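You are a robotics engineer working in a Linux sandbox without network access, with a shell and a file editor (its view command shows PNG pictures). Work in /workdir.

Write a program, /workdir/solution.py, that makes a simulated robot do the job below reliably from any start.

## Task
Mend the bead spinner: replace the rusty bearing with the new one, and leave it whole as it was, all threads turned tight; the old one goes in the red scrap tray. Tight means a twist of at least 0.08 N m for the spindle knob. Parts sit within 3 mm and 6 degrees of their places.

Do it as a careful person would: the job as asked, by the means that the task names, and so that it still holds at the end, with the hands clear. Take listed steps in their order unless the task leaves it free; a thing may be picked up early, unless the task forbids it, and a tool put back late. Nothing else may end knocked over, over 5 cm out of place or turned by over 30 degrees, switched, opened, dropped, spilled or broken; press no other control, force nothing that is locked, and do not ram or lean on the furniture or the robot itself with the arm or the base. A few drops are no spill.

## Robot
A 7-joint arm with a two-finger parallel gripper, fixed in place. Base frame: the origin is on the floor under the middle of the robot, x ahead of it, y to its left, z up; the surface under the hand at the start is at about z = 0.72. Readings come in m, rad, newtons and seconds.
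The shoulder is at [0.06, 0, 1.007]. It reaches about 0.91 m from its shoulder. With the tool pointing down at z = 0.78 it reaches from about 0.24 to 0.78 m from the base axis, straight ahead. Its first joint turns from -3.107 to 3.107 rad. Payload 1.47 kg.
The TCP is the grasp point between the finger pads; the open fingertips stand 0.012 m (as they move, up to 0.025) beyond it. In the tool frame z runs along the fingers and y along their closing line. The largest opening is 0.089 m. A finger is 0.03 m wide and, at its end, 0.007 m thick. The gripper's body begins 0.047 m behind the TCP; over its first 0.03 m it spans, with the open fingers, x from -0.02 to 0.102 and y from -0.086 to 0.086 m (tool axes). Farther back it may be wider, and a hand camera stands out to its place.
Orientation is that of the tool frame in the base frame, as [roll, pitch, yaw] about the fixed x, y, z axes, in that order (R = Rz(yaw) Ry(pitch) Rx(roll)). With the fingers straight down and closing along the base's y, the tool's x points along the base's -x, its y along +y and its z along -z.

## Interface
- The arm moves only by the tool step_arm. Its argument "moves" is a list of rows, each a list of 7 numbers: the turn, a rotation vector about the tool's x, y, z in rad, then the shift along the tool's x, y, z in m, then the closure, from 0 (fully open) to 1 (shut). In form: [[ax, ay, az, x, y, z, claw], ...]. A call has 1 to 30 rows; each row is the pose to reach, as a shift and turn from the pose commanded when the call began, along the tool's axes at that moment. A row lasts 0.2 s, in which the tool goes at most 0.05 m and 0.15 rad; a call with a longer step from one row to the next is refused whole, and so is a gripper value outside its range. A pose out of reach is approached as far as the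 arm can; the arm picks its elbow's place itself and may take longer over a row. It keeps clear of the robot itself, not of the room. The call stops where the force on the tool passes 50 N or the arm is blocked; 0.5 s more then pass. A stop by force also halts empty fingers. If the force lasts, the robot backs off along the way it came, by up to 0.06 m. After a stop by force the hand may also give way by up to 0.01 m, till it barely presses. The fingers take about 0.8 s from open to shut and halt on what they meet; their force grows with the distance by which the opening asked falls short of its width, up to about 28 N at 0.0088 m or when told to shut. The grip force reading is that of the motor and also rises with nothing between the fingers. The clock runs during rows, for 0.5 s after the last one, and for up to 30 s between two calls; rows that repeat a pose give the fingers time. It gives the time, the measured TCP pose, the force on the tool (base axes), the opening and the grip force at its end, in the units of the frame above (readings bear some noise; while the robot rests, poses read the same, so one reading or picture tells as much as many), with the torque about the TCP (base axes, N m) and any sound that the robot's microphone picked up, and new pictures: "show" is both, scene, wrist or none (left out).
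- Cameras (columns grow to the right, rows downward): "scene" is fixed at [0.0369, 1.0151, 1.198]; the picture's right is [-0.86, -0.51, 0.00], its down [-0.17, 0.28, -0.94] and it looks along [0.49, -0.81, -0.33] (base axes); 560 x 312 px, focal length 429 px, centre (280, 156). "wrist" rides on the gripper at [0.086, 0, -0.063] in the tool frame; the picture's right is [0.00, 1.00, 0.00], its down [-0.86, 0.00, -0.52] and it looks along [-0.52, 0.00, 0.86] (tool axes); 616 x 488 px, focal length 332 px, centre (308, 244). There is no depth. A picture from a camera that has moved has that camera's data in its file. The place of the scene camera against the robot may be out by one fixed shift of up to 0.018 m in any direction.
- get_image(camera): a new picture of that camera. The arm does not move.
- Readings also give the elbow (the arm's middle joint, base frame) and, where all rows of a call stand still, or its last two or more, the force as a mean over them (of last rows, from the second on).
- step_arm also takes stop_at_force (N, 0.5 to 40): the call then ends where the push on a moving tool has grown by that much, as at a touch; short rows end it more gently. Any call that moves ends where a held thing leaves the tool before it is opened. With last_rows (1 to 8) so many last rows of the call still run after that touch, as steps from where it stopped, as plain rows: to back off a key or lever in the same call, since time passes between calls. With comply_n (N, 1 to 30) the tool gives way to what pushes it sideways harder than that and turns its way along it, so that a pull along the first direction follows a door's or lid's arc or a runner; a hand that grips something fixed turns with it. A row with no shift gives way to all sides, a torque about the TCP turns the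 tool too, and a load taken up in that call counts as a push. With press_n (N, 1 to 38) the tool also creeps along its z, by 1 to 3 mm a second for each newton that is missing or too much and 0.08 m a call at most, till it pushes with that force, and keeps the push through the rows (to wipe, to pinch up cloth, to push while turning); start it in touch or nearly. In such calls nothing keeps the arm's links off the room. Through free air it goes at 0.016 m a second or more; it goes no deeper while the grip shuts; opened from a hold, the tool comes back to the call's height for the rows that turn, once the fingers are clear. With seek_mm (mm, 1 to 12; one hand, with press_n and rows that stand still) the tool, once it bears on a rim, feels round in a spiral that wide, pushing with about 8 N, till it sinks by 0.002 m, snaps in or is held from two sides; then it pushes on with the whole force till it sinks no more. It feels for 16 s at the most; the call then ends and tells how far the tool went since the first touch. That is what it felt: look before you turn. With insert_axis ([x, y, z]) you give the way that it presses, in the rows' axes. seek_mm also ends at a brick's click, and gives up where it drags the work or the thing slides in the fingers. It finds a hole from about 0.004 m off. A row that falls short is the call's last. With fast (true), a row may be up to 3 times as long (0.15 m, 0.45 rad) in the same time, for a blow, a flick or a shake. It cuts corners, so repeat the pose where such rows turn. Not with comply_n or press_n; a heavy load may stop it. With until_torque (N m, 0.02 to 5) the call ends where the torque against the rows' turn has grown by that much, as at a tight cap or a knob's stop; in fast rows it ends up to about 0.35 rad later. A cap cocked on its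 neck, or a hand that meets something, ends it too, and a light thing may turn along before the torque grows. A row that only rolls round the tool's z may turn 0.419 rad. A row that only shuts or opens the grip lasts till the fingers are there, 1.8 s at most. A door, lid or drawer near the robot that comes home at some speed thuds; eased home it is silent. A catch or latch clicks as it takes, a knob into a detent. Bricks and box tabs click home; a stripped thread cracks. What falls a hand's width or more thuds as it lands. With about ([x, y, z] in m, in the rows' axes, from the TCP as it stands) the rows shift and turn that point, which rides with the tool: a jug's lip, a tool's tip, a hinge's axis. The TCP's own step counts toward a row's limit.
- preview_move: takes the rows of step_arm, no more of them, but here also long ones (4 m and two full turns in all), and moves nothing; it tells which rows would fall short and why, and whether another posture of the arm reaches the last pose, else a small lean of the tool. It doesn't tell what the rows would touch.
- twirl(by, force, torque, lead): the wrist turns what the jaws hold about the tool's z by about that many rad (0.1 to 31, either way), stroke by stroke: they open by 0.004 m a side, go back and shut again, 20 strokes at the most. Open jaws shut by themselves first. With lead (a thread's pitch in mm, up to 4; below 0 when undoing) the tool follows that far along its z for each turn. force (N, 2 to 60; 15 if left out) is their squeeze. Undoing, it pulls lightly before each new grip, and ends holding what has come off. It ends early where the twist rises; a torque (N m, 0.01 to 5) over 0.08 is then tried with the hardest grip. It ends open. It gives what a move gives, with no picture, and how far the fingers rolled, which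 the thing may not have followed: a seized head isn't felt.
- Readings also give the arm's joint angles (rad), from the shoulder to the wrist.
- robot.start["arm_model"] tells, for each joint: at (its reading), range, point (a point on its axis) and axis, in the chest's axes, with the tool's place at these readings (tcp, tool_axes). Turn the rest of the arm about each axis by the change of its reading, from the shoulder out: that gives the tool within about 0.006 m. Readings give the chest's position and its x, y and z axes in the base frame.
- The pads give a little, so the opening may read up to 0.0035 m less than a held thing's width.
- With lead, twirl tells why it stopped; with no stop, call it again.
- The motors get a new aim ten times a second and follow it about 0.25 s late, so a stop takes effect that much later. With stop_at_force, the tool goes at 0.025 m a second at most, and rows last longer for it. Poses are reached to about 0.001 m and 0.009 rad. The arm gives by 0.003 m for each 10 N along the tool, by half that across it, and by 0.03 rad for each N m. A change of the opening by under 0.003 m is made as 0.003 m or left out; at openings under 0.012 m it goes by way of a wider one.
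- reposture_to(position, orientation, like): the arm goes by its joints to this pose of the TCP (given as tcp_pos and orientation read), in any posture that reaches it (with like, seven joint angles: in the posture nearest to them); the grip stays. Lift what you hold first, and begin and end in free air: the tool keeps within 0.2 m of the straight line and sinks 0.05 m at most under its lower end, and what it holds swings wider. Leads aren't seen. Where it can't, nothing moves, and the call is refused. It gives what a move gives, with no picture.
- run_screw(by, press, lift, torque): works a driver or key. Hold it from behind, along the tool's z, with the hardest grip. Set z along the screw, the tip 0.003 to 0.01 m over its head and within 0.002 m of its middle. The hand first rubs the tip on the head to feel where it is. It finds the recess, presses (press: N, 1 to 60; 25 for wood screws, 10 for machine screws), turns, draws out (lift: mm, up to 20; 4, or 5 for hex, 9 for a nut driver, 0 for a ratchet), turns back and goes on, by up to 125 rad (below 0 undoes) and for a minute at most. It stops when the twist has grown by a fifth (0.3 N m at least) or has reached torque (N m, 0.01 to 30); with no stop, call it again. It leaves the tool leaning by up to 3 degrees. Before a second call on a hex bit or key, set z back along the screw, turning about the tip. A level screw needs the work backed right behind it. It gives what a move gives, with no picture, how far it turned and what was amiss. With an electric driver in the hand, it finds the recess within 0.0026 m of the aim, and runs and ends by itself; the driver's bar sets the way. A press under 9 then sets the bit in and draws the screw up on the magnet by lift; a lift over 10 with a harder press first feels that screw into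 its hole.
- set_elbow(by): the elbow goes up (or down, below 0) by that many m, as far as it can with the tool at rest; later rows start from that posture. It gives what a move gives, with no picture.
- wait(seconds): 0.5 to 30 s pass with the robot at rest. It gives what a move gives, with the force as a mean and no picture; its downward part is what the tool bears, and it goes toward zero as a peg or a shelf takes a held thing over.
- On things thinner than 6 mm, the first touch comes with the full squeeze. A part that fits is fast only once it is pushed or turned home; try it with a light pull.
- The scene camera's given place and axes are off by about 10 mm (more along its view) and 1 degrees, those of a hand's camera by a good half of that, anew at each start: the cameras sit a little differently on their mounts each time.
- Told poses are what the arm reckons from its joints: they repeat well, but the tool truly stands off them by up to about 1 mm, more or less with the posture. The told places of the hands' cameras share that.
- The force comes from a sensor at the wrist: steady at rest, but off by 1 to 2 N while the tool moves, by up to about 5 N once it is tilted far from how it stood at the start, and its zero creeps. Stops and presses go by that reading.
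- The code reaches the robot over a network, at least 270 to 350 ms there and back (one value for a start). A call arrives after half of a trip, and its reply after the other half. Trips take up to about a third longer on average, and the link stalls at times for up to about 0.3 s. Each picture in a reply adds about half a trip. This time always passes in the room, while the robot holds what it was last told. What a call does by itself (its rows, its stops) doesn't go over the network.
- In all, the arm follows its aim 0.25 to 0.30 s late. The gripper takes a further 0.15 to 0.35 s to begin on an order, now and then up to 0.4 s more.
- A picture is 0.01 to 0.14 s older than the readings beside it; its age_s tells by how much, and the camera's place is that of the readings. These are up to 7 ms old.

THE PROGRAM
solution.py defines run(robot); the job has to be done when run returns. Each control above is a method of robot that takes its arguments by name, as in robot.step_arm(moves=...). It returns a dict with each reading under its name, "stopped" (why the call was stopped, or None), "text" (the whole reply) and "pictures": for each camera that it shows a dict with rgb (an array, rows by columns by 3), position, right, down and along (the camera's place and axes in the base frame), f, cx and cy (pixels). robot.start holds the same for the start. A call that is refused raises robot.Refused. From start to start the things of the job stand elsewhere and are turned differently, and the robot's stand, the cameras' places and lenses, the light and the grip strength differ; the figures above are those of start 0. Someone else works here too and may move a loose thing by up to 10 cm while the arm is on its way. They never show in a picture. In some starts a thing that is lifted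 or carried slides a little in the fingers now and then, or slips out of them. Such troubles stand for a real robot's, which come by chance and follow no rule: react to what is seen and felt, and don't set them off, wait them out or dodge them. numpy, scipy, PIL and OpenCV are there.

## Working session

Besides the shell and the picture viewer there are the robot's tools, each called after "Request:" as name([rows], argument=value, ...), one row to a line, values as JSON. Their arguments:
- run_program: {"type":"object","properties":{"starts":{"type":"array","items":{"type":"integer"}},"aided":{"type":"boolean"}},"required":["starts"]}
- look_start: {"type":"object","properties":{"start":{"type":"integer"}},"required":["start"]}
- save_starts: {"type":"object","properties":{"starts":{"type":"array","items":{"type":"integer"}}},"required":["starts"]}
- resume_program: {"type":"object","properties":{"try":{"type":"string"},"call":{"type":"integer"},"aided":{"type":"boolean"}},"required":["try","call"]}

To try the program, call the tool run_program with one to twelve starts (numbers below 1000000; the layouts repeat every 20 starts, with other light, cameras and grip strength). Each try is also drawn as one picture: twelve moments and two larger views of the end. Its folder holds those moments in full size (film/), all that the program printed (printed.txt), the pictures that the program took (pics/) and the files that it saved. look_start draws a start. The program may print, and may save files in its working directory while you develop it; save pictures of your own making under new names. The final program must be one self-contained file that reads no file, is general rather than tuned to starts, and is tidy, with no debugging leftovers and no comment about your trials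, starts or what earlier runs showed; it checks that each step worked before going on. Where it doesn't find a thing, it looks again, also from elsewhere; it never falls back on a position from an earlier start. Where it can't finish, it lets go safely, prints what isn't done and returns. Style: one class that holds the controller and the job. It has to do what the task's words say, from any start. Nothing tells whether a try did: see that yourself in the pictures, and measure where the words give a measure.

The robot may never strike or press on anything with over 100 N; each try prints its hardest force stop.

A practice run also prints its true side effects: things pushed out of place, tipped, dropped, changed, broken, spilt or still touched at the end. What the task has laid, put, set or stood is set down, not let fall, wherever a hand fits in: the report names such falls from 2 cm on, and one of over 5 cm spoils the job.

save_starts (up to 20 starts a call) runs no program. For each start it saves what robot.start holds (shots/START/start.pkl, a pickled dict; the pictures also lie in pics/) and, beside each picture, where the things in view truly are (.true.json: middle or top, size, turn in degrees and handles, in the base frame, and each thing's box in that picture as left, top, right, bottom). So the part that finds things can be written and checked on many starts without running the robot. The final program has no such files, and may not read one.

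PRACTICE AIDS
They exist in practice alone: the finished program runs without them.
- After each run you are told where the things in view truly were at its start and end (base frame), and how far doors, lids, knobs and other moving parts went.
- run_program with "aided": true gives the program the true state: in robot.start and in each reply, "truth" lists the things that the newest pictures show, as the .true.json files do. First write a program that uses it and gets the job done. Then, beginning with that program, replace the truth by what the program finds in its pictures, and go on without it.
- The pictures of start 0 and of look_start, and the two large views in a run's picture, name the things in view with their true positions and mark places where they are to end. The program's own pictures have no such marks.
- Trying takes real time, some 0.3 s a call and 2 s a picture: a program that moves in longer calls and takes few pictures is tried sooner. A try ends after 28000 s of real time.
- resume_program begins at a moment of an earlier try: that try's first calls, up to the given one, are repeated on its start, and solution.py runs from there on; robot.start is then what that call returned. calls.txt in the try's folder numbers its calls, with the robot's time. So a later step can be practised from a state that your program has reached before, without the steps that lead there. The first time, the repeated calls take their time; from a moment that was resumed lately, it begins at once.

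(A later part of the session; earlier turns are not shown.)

```bash
cd /workdir; cat /tmp/sheet.py; ls runs | tail -15
```

```text
import sys,json,glob,os
from PIL import Image, ImageDraw
run=sys.argv[1]; spans=[tuple(map(float,a.split('-'))) for a in sys.argv[3:]]
times=[float(l.split()[1]) for l in open(f'runs/{run}/calls.txt') if 'get_image' in l]
files=sorted(glob.glob(f'runs/{run}/pics/*_wrist.png'))[1:]
print(len(times),len(files))
items=[(t,f) for t,f in zip(times,files) if any(a<=t<=b for a,b in spans)]
W,H=410,325
cols=4; rows=(len(items)+cols-1)//cols
S=Image.new('RGB',(W*cols,H*rows))
for k,(t,f) in enumerate(items):
    im=Image.open(f).convert('RGB').resize((W,H)); d=ImageDraw.Draw(im); d.rectangle((0,0,90,14),fill='black'); d.text((2,2),f'{os.path.basename(f)[:3]} {t:.0f}s',fill='yellow')
    S.paste(im,(k%cols*W,k//cols*H))
S.save(sys.argv[2]); print(len(items))
029_start98
029_start99
030_start102
031_start104
031_start105
031_start106
031_start107
031_start108
031_start109
031_start110
031_start111
031_start112
031_start113
031_start114
031_start115
```

```bash
cd /workdir; python3 /tmp/sheet.py 031_start108 /tmp/s108.png 380-500; python3 /tmp/sheet.py 031_start109 /tmp/s109.png 370-475; python3 /tmp/sheet.py 031_start112 /tmp/s112.png 365-485
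```

```text
45 45
16
35 35
9
45 45
16
```

View /tmp/s108.png

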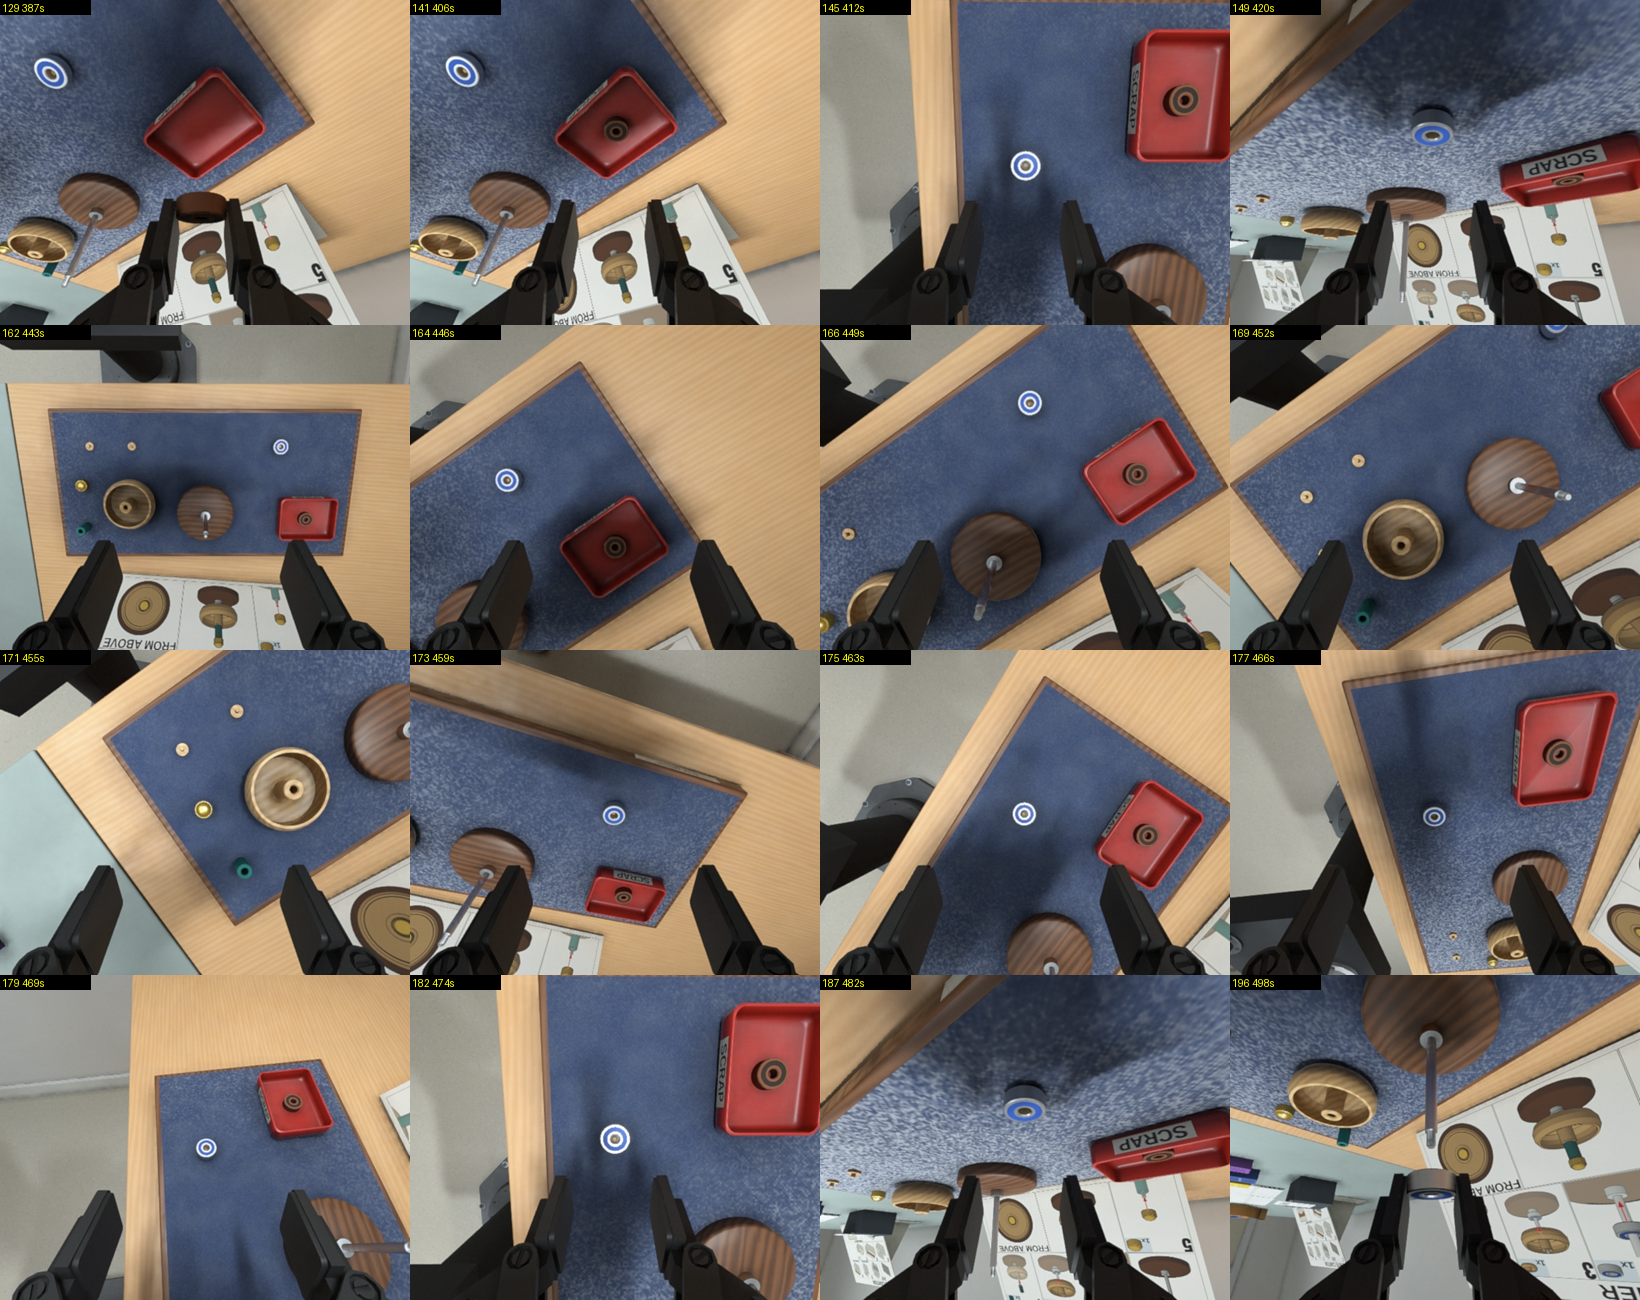

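```bash
cd /workdir; for s in 108 112; do echo == $s; awk '$2>400 && $2<445' runs/031_start$s/calls.txt | cut -c1-220; done; echo == 109;  awk '$2>395 && $2<475' runs/031_start109/calls.txt | cut -c1-220; ls runs/031_start108
```

```text
== 108
115 400.4 s step_arm
116 402.4 s step_arm
117 404.3 s step_arm
118 405.6 s step_arm
119 405.9 s get_image
120 407.8 s step_arm
121 410.4 s step_arm
122 412.1 s step_arm
123 412.4 s get_image
124 414.2 s step_arm
125 417.4 s step_arm
126 419.5 s step_arm
127 419.9 s get_image
128 421.4 s step_arm
129 424.7 s step_arm
130 426.5 s step_arm
131 428.2 s step_arm
132 430.3 s step_arm
133 431.9 s step_arm
134 433.6 s step_arm
135 435.5 s step_arm
136 437.6 s step_arm
137 440.7 s reposture_to
138 442.4 s step_arm
139 442.7 s get_image
== 112
127 403.0 s step_arm
128 405.1 s step_arm
129 405.4 s get_image
130 406.8 s step_arm
131 410.1 s step_arm
132 411.7 s step_arm
133 413.9 s step_arm
134 415.9 s step_arm
135 418.1 s step_arm
136 419.7 s step_arm
137 421.0 s step_arm
138 423.0 s step_arm
139 425.5 s reposture_to
140 427.2 s step_arm
141 427.5 s get_image
142 430.1 s step_arm
143 430.4 s get_image
144 433.0 s step_arm
145 433.4 s get_image
146 435.7 s step_arm
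147 436.0 s get_image
148 438.6 s step_arm
149 438.9 s get_image
150 442.7 s step_arm
151 443.0 s get_image
== 109
122 395.8 s step_arm
123 397.4 s step_arm
124 397.7 s get_image
125 399.3 s step_arm
126 402.4 s step_arm
127 404.4 s step_arm
128 404.7 s get_image
129 406.1 s step_arm
130 409.6 s step_arm
131 411.2 s step_arm
132 413.4 s step_arm
133 415.4 s step_arm
134 417.7 s step_arm
135 420.1 s step_arm
136 421.4 s step_arm
137 421.6 s get_image
138 423.5 s step_arm
139 425.8 s step_arm
140 428.2 s step_arm
141 437.9 s step_arm
142 438.9 s step_arm
143 441.8 s step_arm
144 443.2 s step_arm
145 445.8 s step_arm
146 446.1 s get_image
147 448.5 s step_arm
148 450.4 s step_arm
149 450.7 s get_image
150 452.5 s step_arm
151 454.2 s step_arm
152 456.0 s step_arm
153 456.3 s get_image
154 458.5 s step_arm
155 462.0 s step_arm
156 463.6 s step_arm
157 465.2 s step_arm
158 467.3 s step_arm
159 469.5 s step_arm
160 471.8 s step_arm
161 473.0 s step_arm
162 473.3 s get_image
calls.txt
film
film.png
pics
printed.txt
solution.py
```

View /tmp/s109.png

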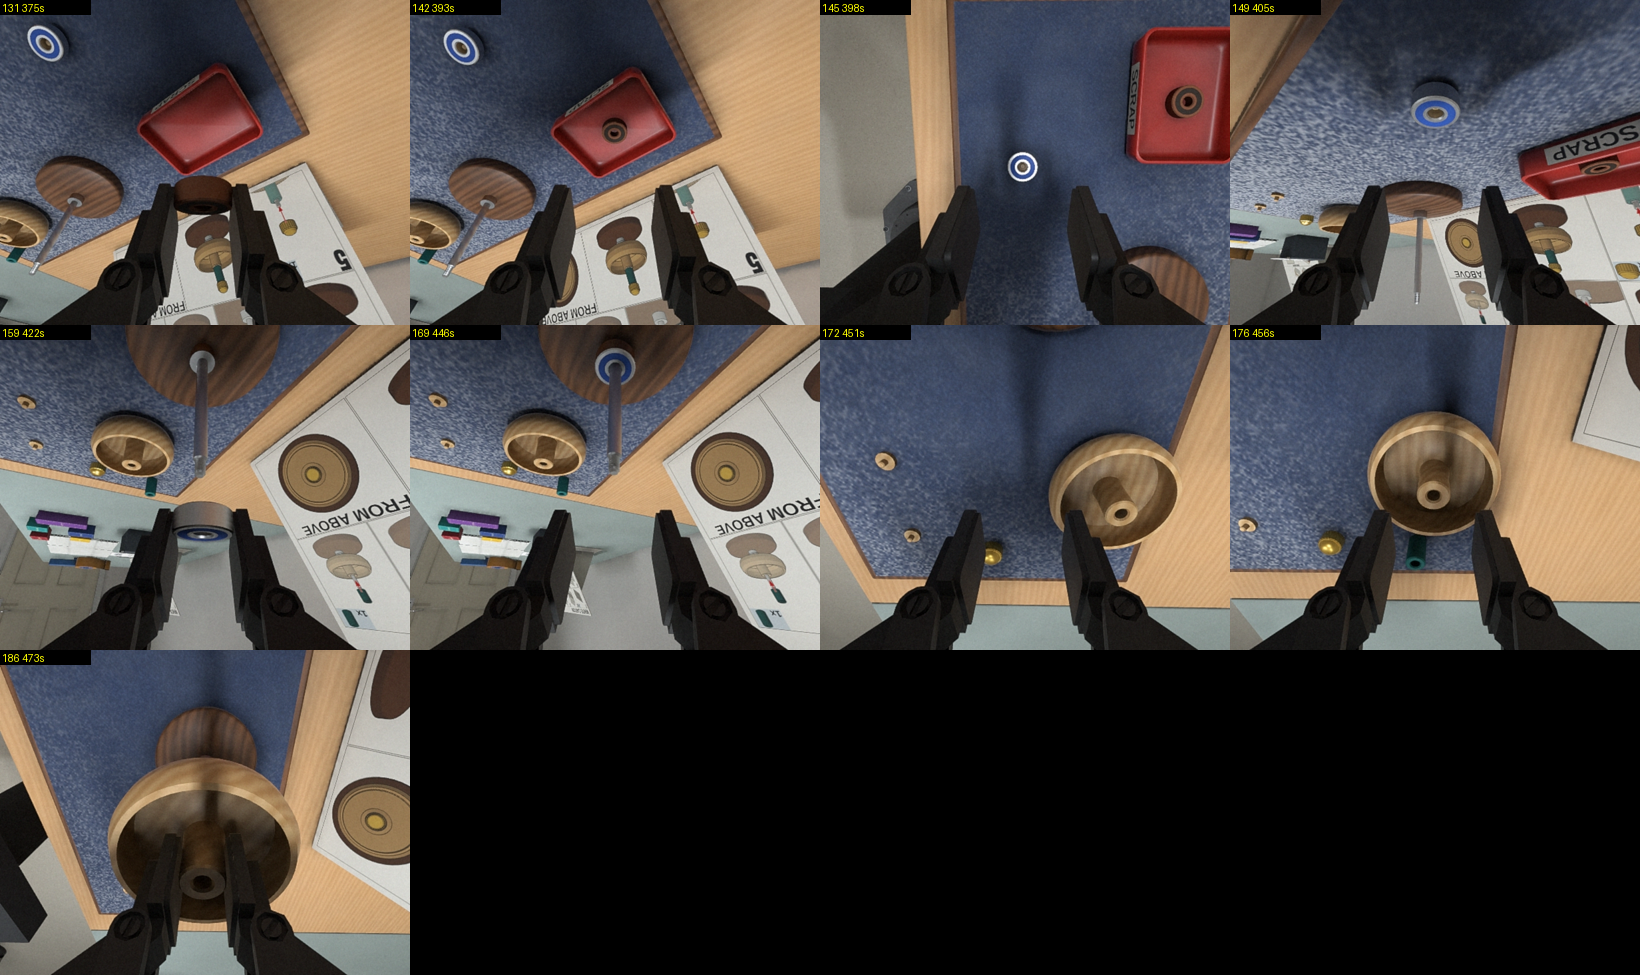

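View /tmp/s112.png

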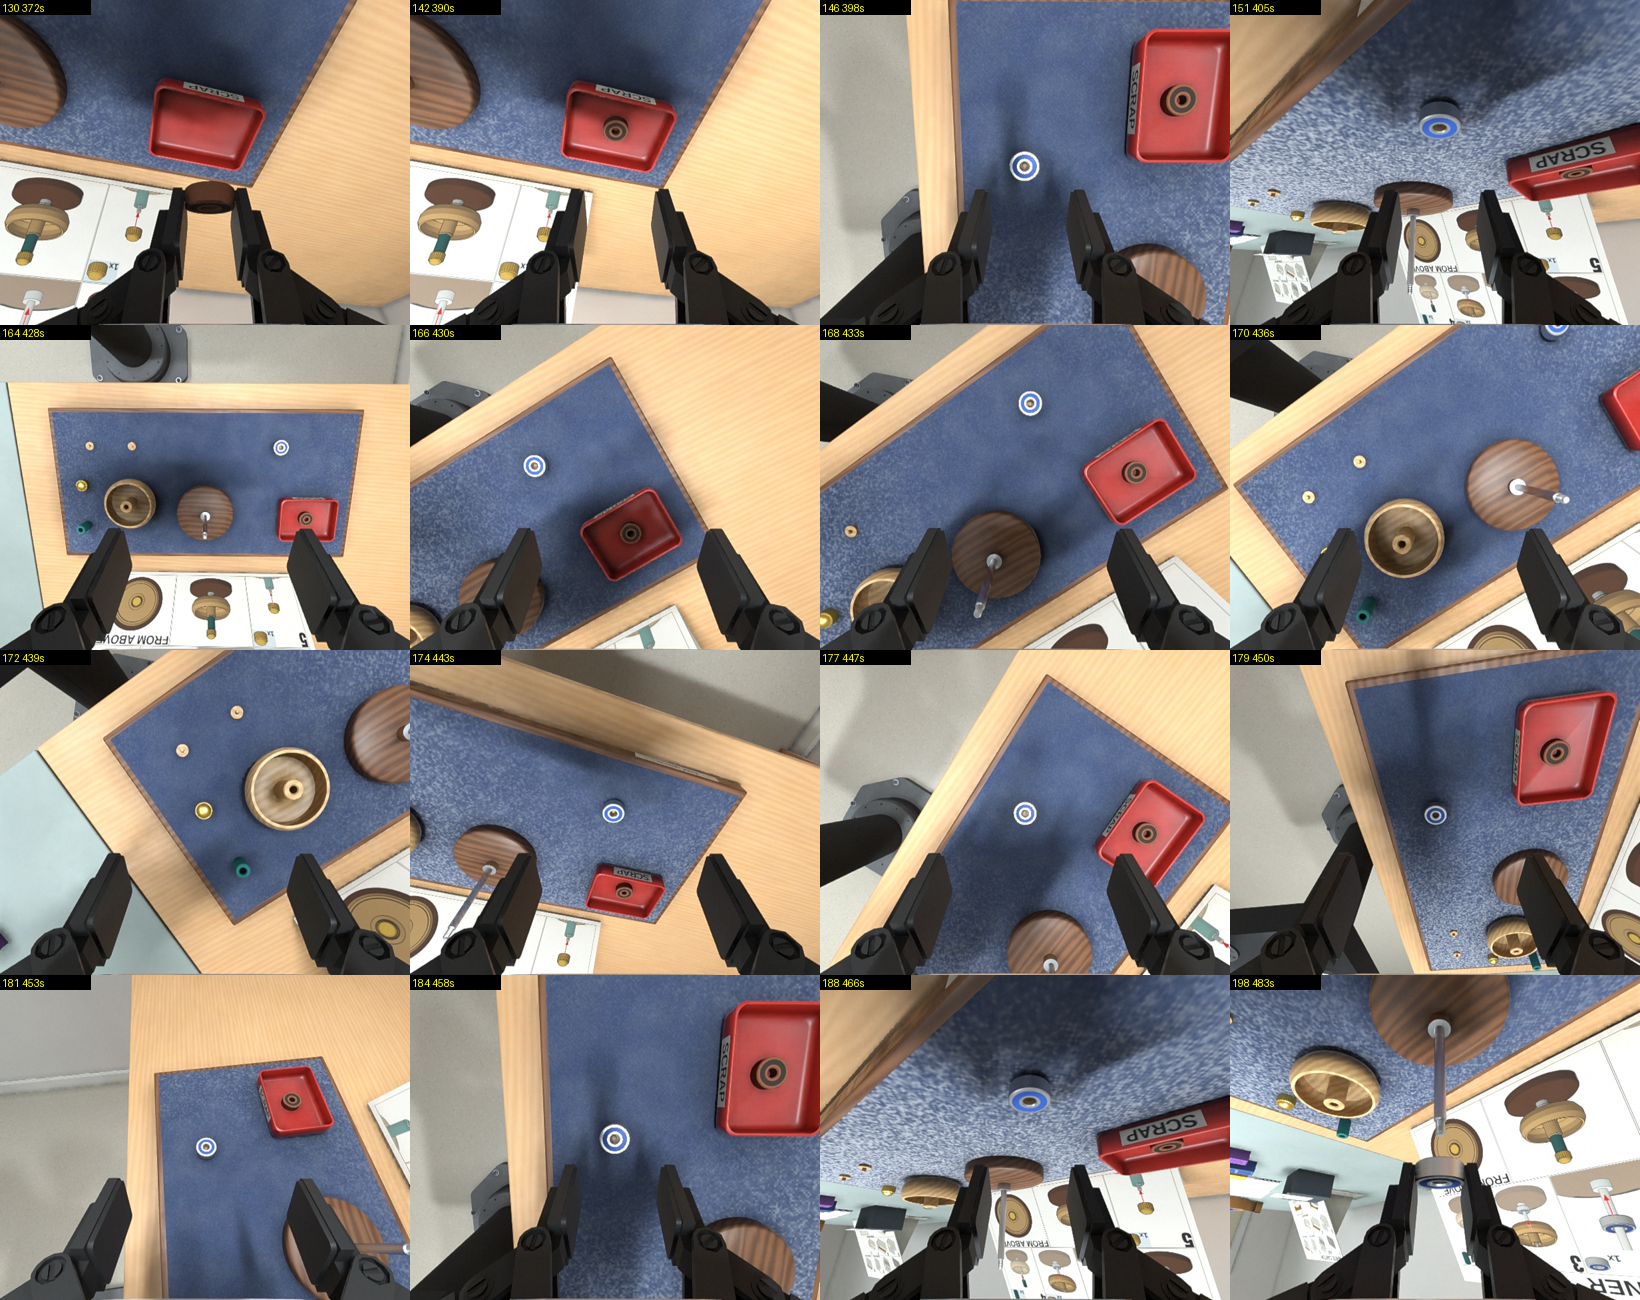

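```bash
cd /workdir; for s in 104 105 106 107 110 111 113 114 115; do echo "== $s"; awk '{t=$4; sub("step_arm","s",t); sub("get_image","I",t); sub("reposture_to","R",t); sub("twirl","T",t); printf "%s", t; if (t!="s") printf "(%d) ", $2} END {print ""}' runs/031_start$s/calls.txt; done
```

```text
== 104
I(0) R(3) sI(6) sI(10) sI(14) sI(16) sI(21) sI(24) sI(27) ssssssR(43) sI(46) R(47) sI(49) R(51) sI(53) ssI(59) ssssT(134) ssssI(141) ssssT(221) ssssI(229) ssssT(268) sssssssssssI(293) ssssssssssssssI(325) ssssssssssssssI(360) ssssssI(381) sssssssssI(398) ssI(403) sssI(410) ssssssssI(428) sssssI(443) ssI(448) ssssssssI(465) sssssssI(482) ssI(488) ssssssssI(505) sssssssI(521) ssI(526) ssssssssI(544) sssssssssssssI(571) ssssT(640) ssssI(649) ssssT(715) ssssI(723) sssssssssssssss
== 105
I(0) R(3) sI(5) sI(10) sI(14) sI(16) sI(20) sI(23) sI(26) ssssssR(42) sI(44) R(45) sI(47) R(48) sI(50) ssI(56) ssssT(130) ssssI(137) ssssT(218) ssssI(225) ssssT(263) sssssssssssI(287) ssssssssssssssI(319) ssssssssssssssI(353) sssssssI(374) sssssssssI(391) ssI(396) sssI(403) ssssssssI(420) sssssssI(438) ssI(442) ssssssssI(459) sssssI(472) ssI(478) sssssssI(494) ssssssssI(510) ssI(516) ssssssssI(533) sssssssssssssI(559) ssssT(628) ssssI(636) ssssT(701) ssssI(708) ssssssssssssss
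== 106
I(0) R(2) sI(4) R(5) sI(7) sI(11) sI(15) sI(18) sI(22) sI(25) sI(28) ssssssR(44) sI(46) R(47) sI(49) R(50) sI(52) ssI(58) ssssT(136) ssssI(143) ssssT(224) ssssI(231) ssssT(273) sssssssssssI(297) ssssssssssssssI(330) ssssssssssssssI(365) sssssssI(386) sssssssssI(403) ssI(408) sssI(415) ssssssssI(432) sssssssI(450) ssI(455) ssssssssI(471) sssssI(485) ssI(491) ssssssssI(508) sssssssI(523) ssI(528) ssssssssI(545) sssssssssssssI(572) ssssT(641) ssssI(650) ssssT(716) ssssI(724) sssssssssssss
== 107
I(0) R(2) sI(5) sI(9) sI(13) sI(15) sI(19) sI(22) sI(25) ssssssR(41) sI(43) R(44) sI(46) R(48) sI(49) ssI(55) ssssT(135) ssssI(142) ssssT(213) sssssI(221) ssssT(278) sssssssssssI(302) ssssssssssssssI(334) ssssssssssssssI(368) sssssssI(389) ssssssssssI(408) sssI(415) sssI(422) ssssssssI(439) sssssI(454) ssI(459) sssssssI(473) sssssI(487) ssI(493) sssssssI(508) sssssI(520) ssI(525) ssssssssI(542) sssssssssssssI(569) ssssT(639) ssssI(647) ssssT(713) ssssI(720) ssssssssss
== 110
I(0) R(2) sI(4) sI(9) sI(13) sI(15) sI(20) sI(23) sI(26) ssssssR(43) sI(45) R(46) sI(48) R(50) sI(52) ssI(58) ssssT(135) ssssI(142) ssssT(225) ssssI(232) ssssT(272) sssssssssssI(297) ssssssssssssssI(330) ssssssssssssssI(365) sssssssI(387) sssssssssI(405) ssI(410) sssI(418) ssssssssI(436) sssssI(451) ssI(456) ssssssssI(473) sssssI(487) ssI(493) sssssssI(510) sssssI(521) ssI(527) ssssssssI(545) sssssssssssssI(573) ssssT(645) ssssI(653) ssssT(719) ssssI(726) ssssssssss
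== 111
I(0) R(3) sI(6) sI(9) sI(13) sI(16) sI(20) sI(23) sI(26) ssssssR(42) sI(44) R(45) sI(47) R(49) sI(51) ssI(56) ssssT(131) ssssI(137) ssssT(218) ssssI(225) ssssT(264) sssssssssssI(288) ssssssssssssssI(320) ssssssssssssssI(354) sssssssI(375) sssssssssI(392) ssI(397) sssI(404) ssssssssI(421) sssssssI(439) ssI(443) ssssssssI(459) sssssI(473) ssI(479) ssssssssI(496) sssssssI(510) ssI(515) ssssssssI(532) sssssssssssssI(558) ssssT(627) ssssI(635) ssssT(701) ssssI(708) ssssssssssssssss
== 113
I(0) R(2) sI(4) R(5) sI(7) sI(11) sI(15) sI(18) sI(22) sI(25) sI(28) ssssssR(44) sI(47) R(48) sI(50) R(51) sI(53) ssI(59) ssssT(137) ssssI(144) ssssT(225) ssssI(232) ssssT(270) sssssssssssI(293) ssssssssssssssI(325) ssssssssssssssI(359) sssssssI(381) sssssssssI(398) ssI(402) sssI(410) sssI(415) ssssssssI(432) sssssI(447) ssI(451) ssssssssI(467) sssssI(482) ssI(487) ssssssssI(504) ssssssI(517) ssI(522) ssssssssI(539) ssssssssssssssI(567) ssssT(636) ssssI(644) ssssT(710) ssssI(717) sssssssssssss
== 114
I(0) R(2) sI(5) sI(9) sI(13) sI(16) sI(20) sI(23) sI(26) ssssssR(42) sI(44) R(45) sI(47) R(48) sI(50) ssI(56) ssssT(130) ssssI(137) ssssT(217) ssssI(224) ssssT(262) sssssssssssI(286) ssssssssssssssI(318) sssssssssssssI(350) sssssssI(372) sssssssssI(389) ssI(394) sssI(401) ssssssssI(418) sssssI(433) ssI(437) ssssssssI(453) sssssI(467) ssI(473) ssssssssI(490) sssssI(501) ssI(507) ssssssssI(524) sssssssssssssI(550) ssssT(619) ssssI(627) ssssT(694) ssssI(701) sssssssssssssss
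== 115
I(0) R(3) sI(5) sI(9) sI(13) sI(16) sI(20) sI(23) sI(26) ssssssR(41) sI(44) R(45) sI(47) R(49) sI(51) ssI(56) ssssT(138) ssssI(145) ssssT(227) ssssI(234) ssssT(262) sssssssssssI(287) ssssssssssssssI(320) ssssssssssssssI(354) sssssssI(376) sssssssssI(393) ssI(398) sssI(405) ssssssssI(422) sssssI(437) ssI(442) ssssssssI(458) sssssI(472) ssI(477) ssssssssI(495) sssssI(506) ssI(512) ssssssssI(529) sssssssssssssI(554) ssssT(625) ssssI(632) ssssT(699) ssssI(706) ssssssss
```

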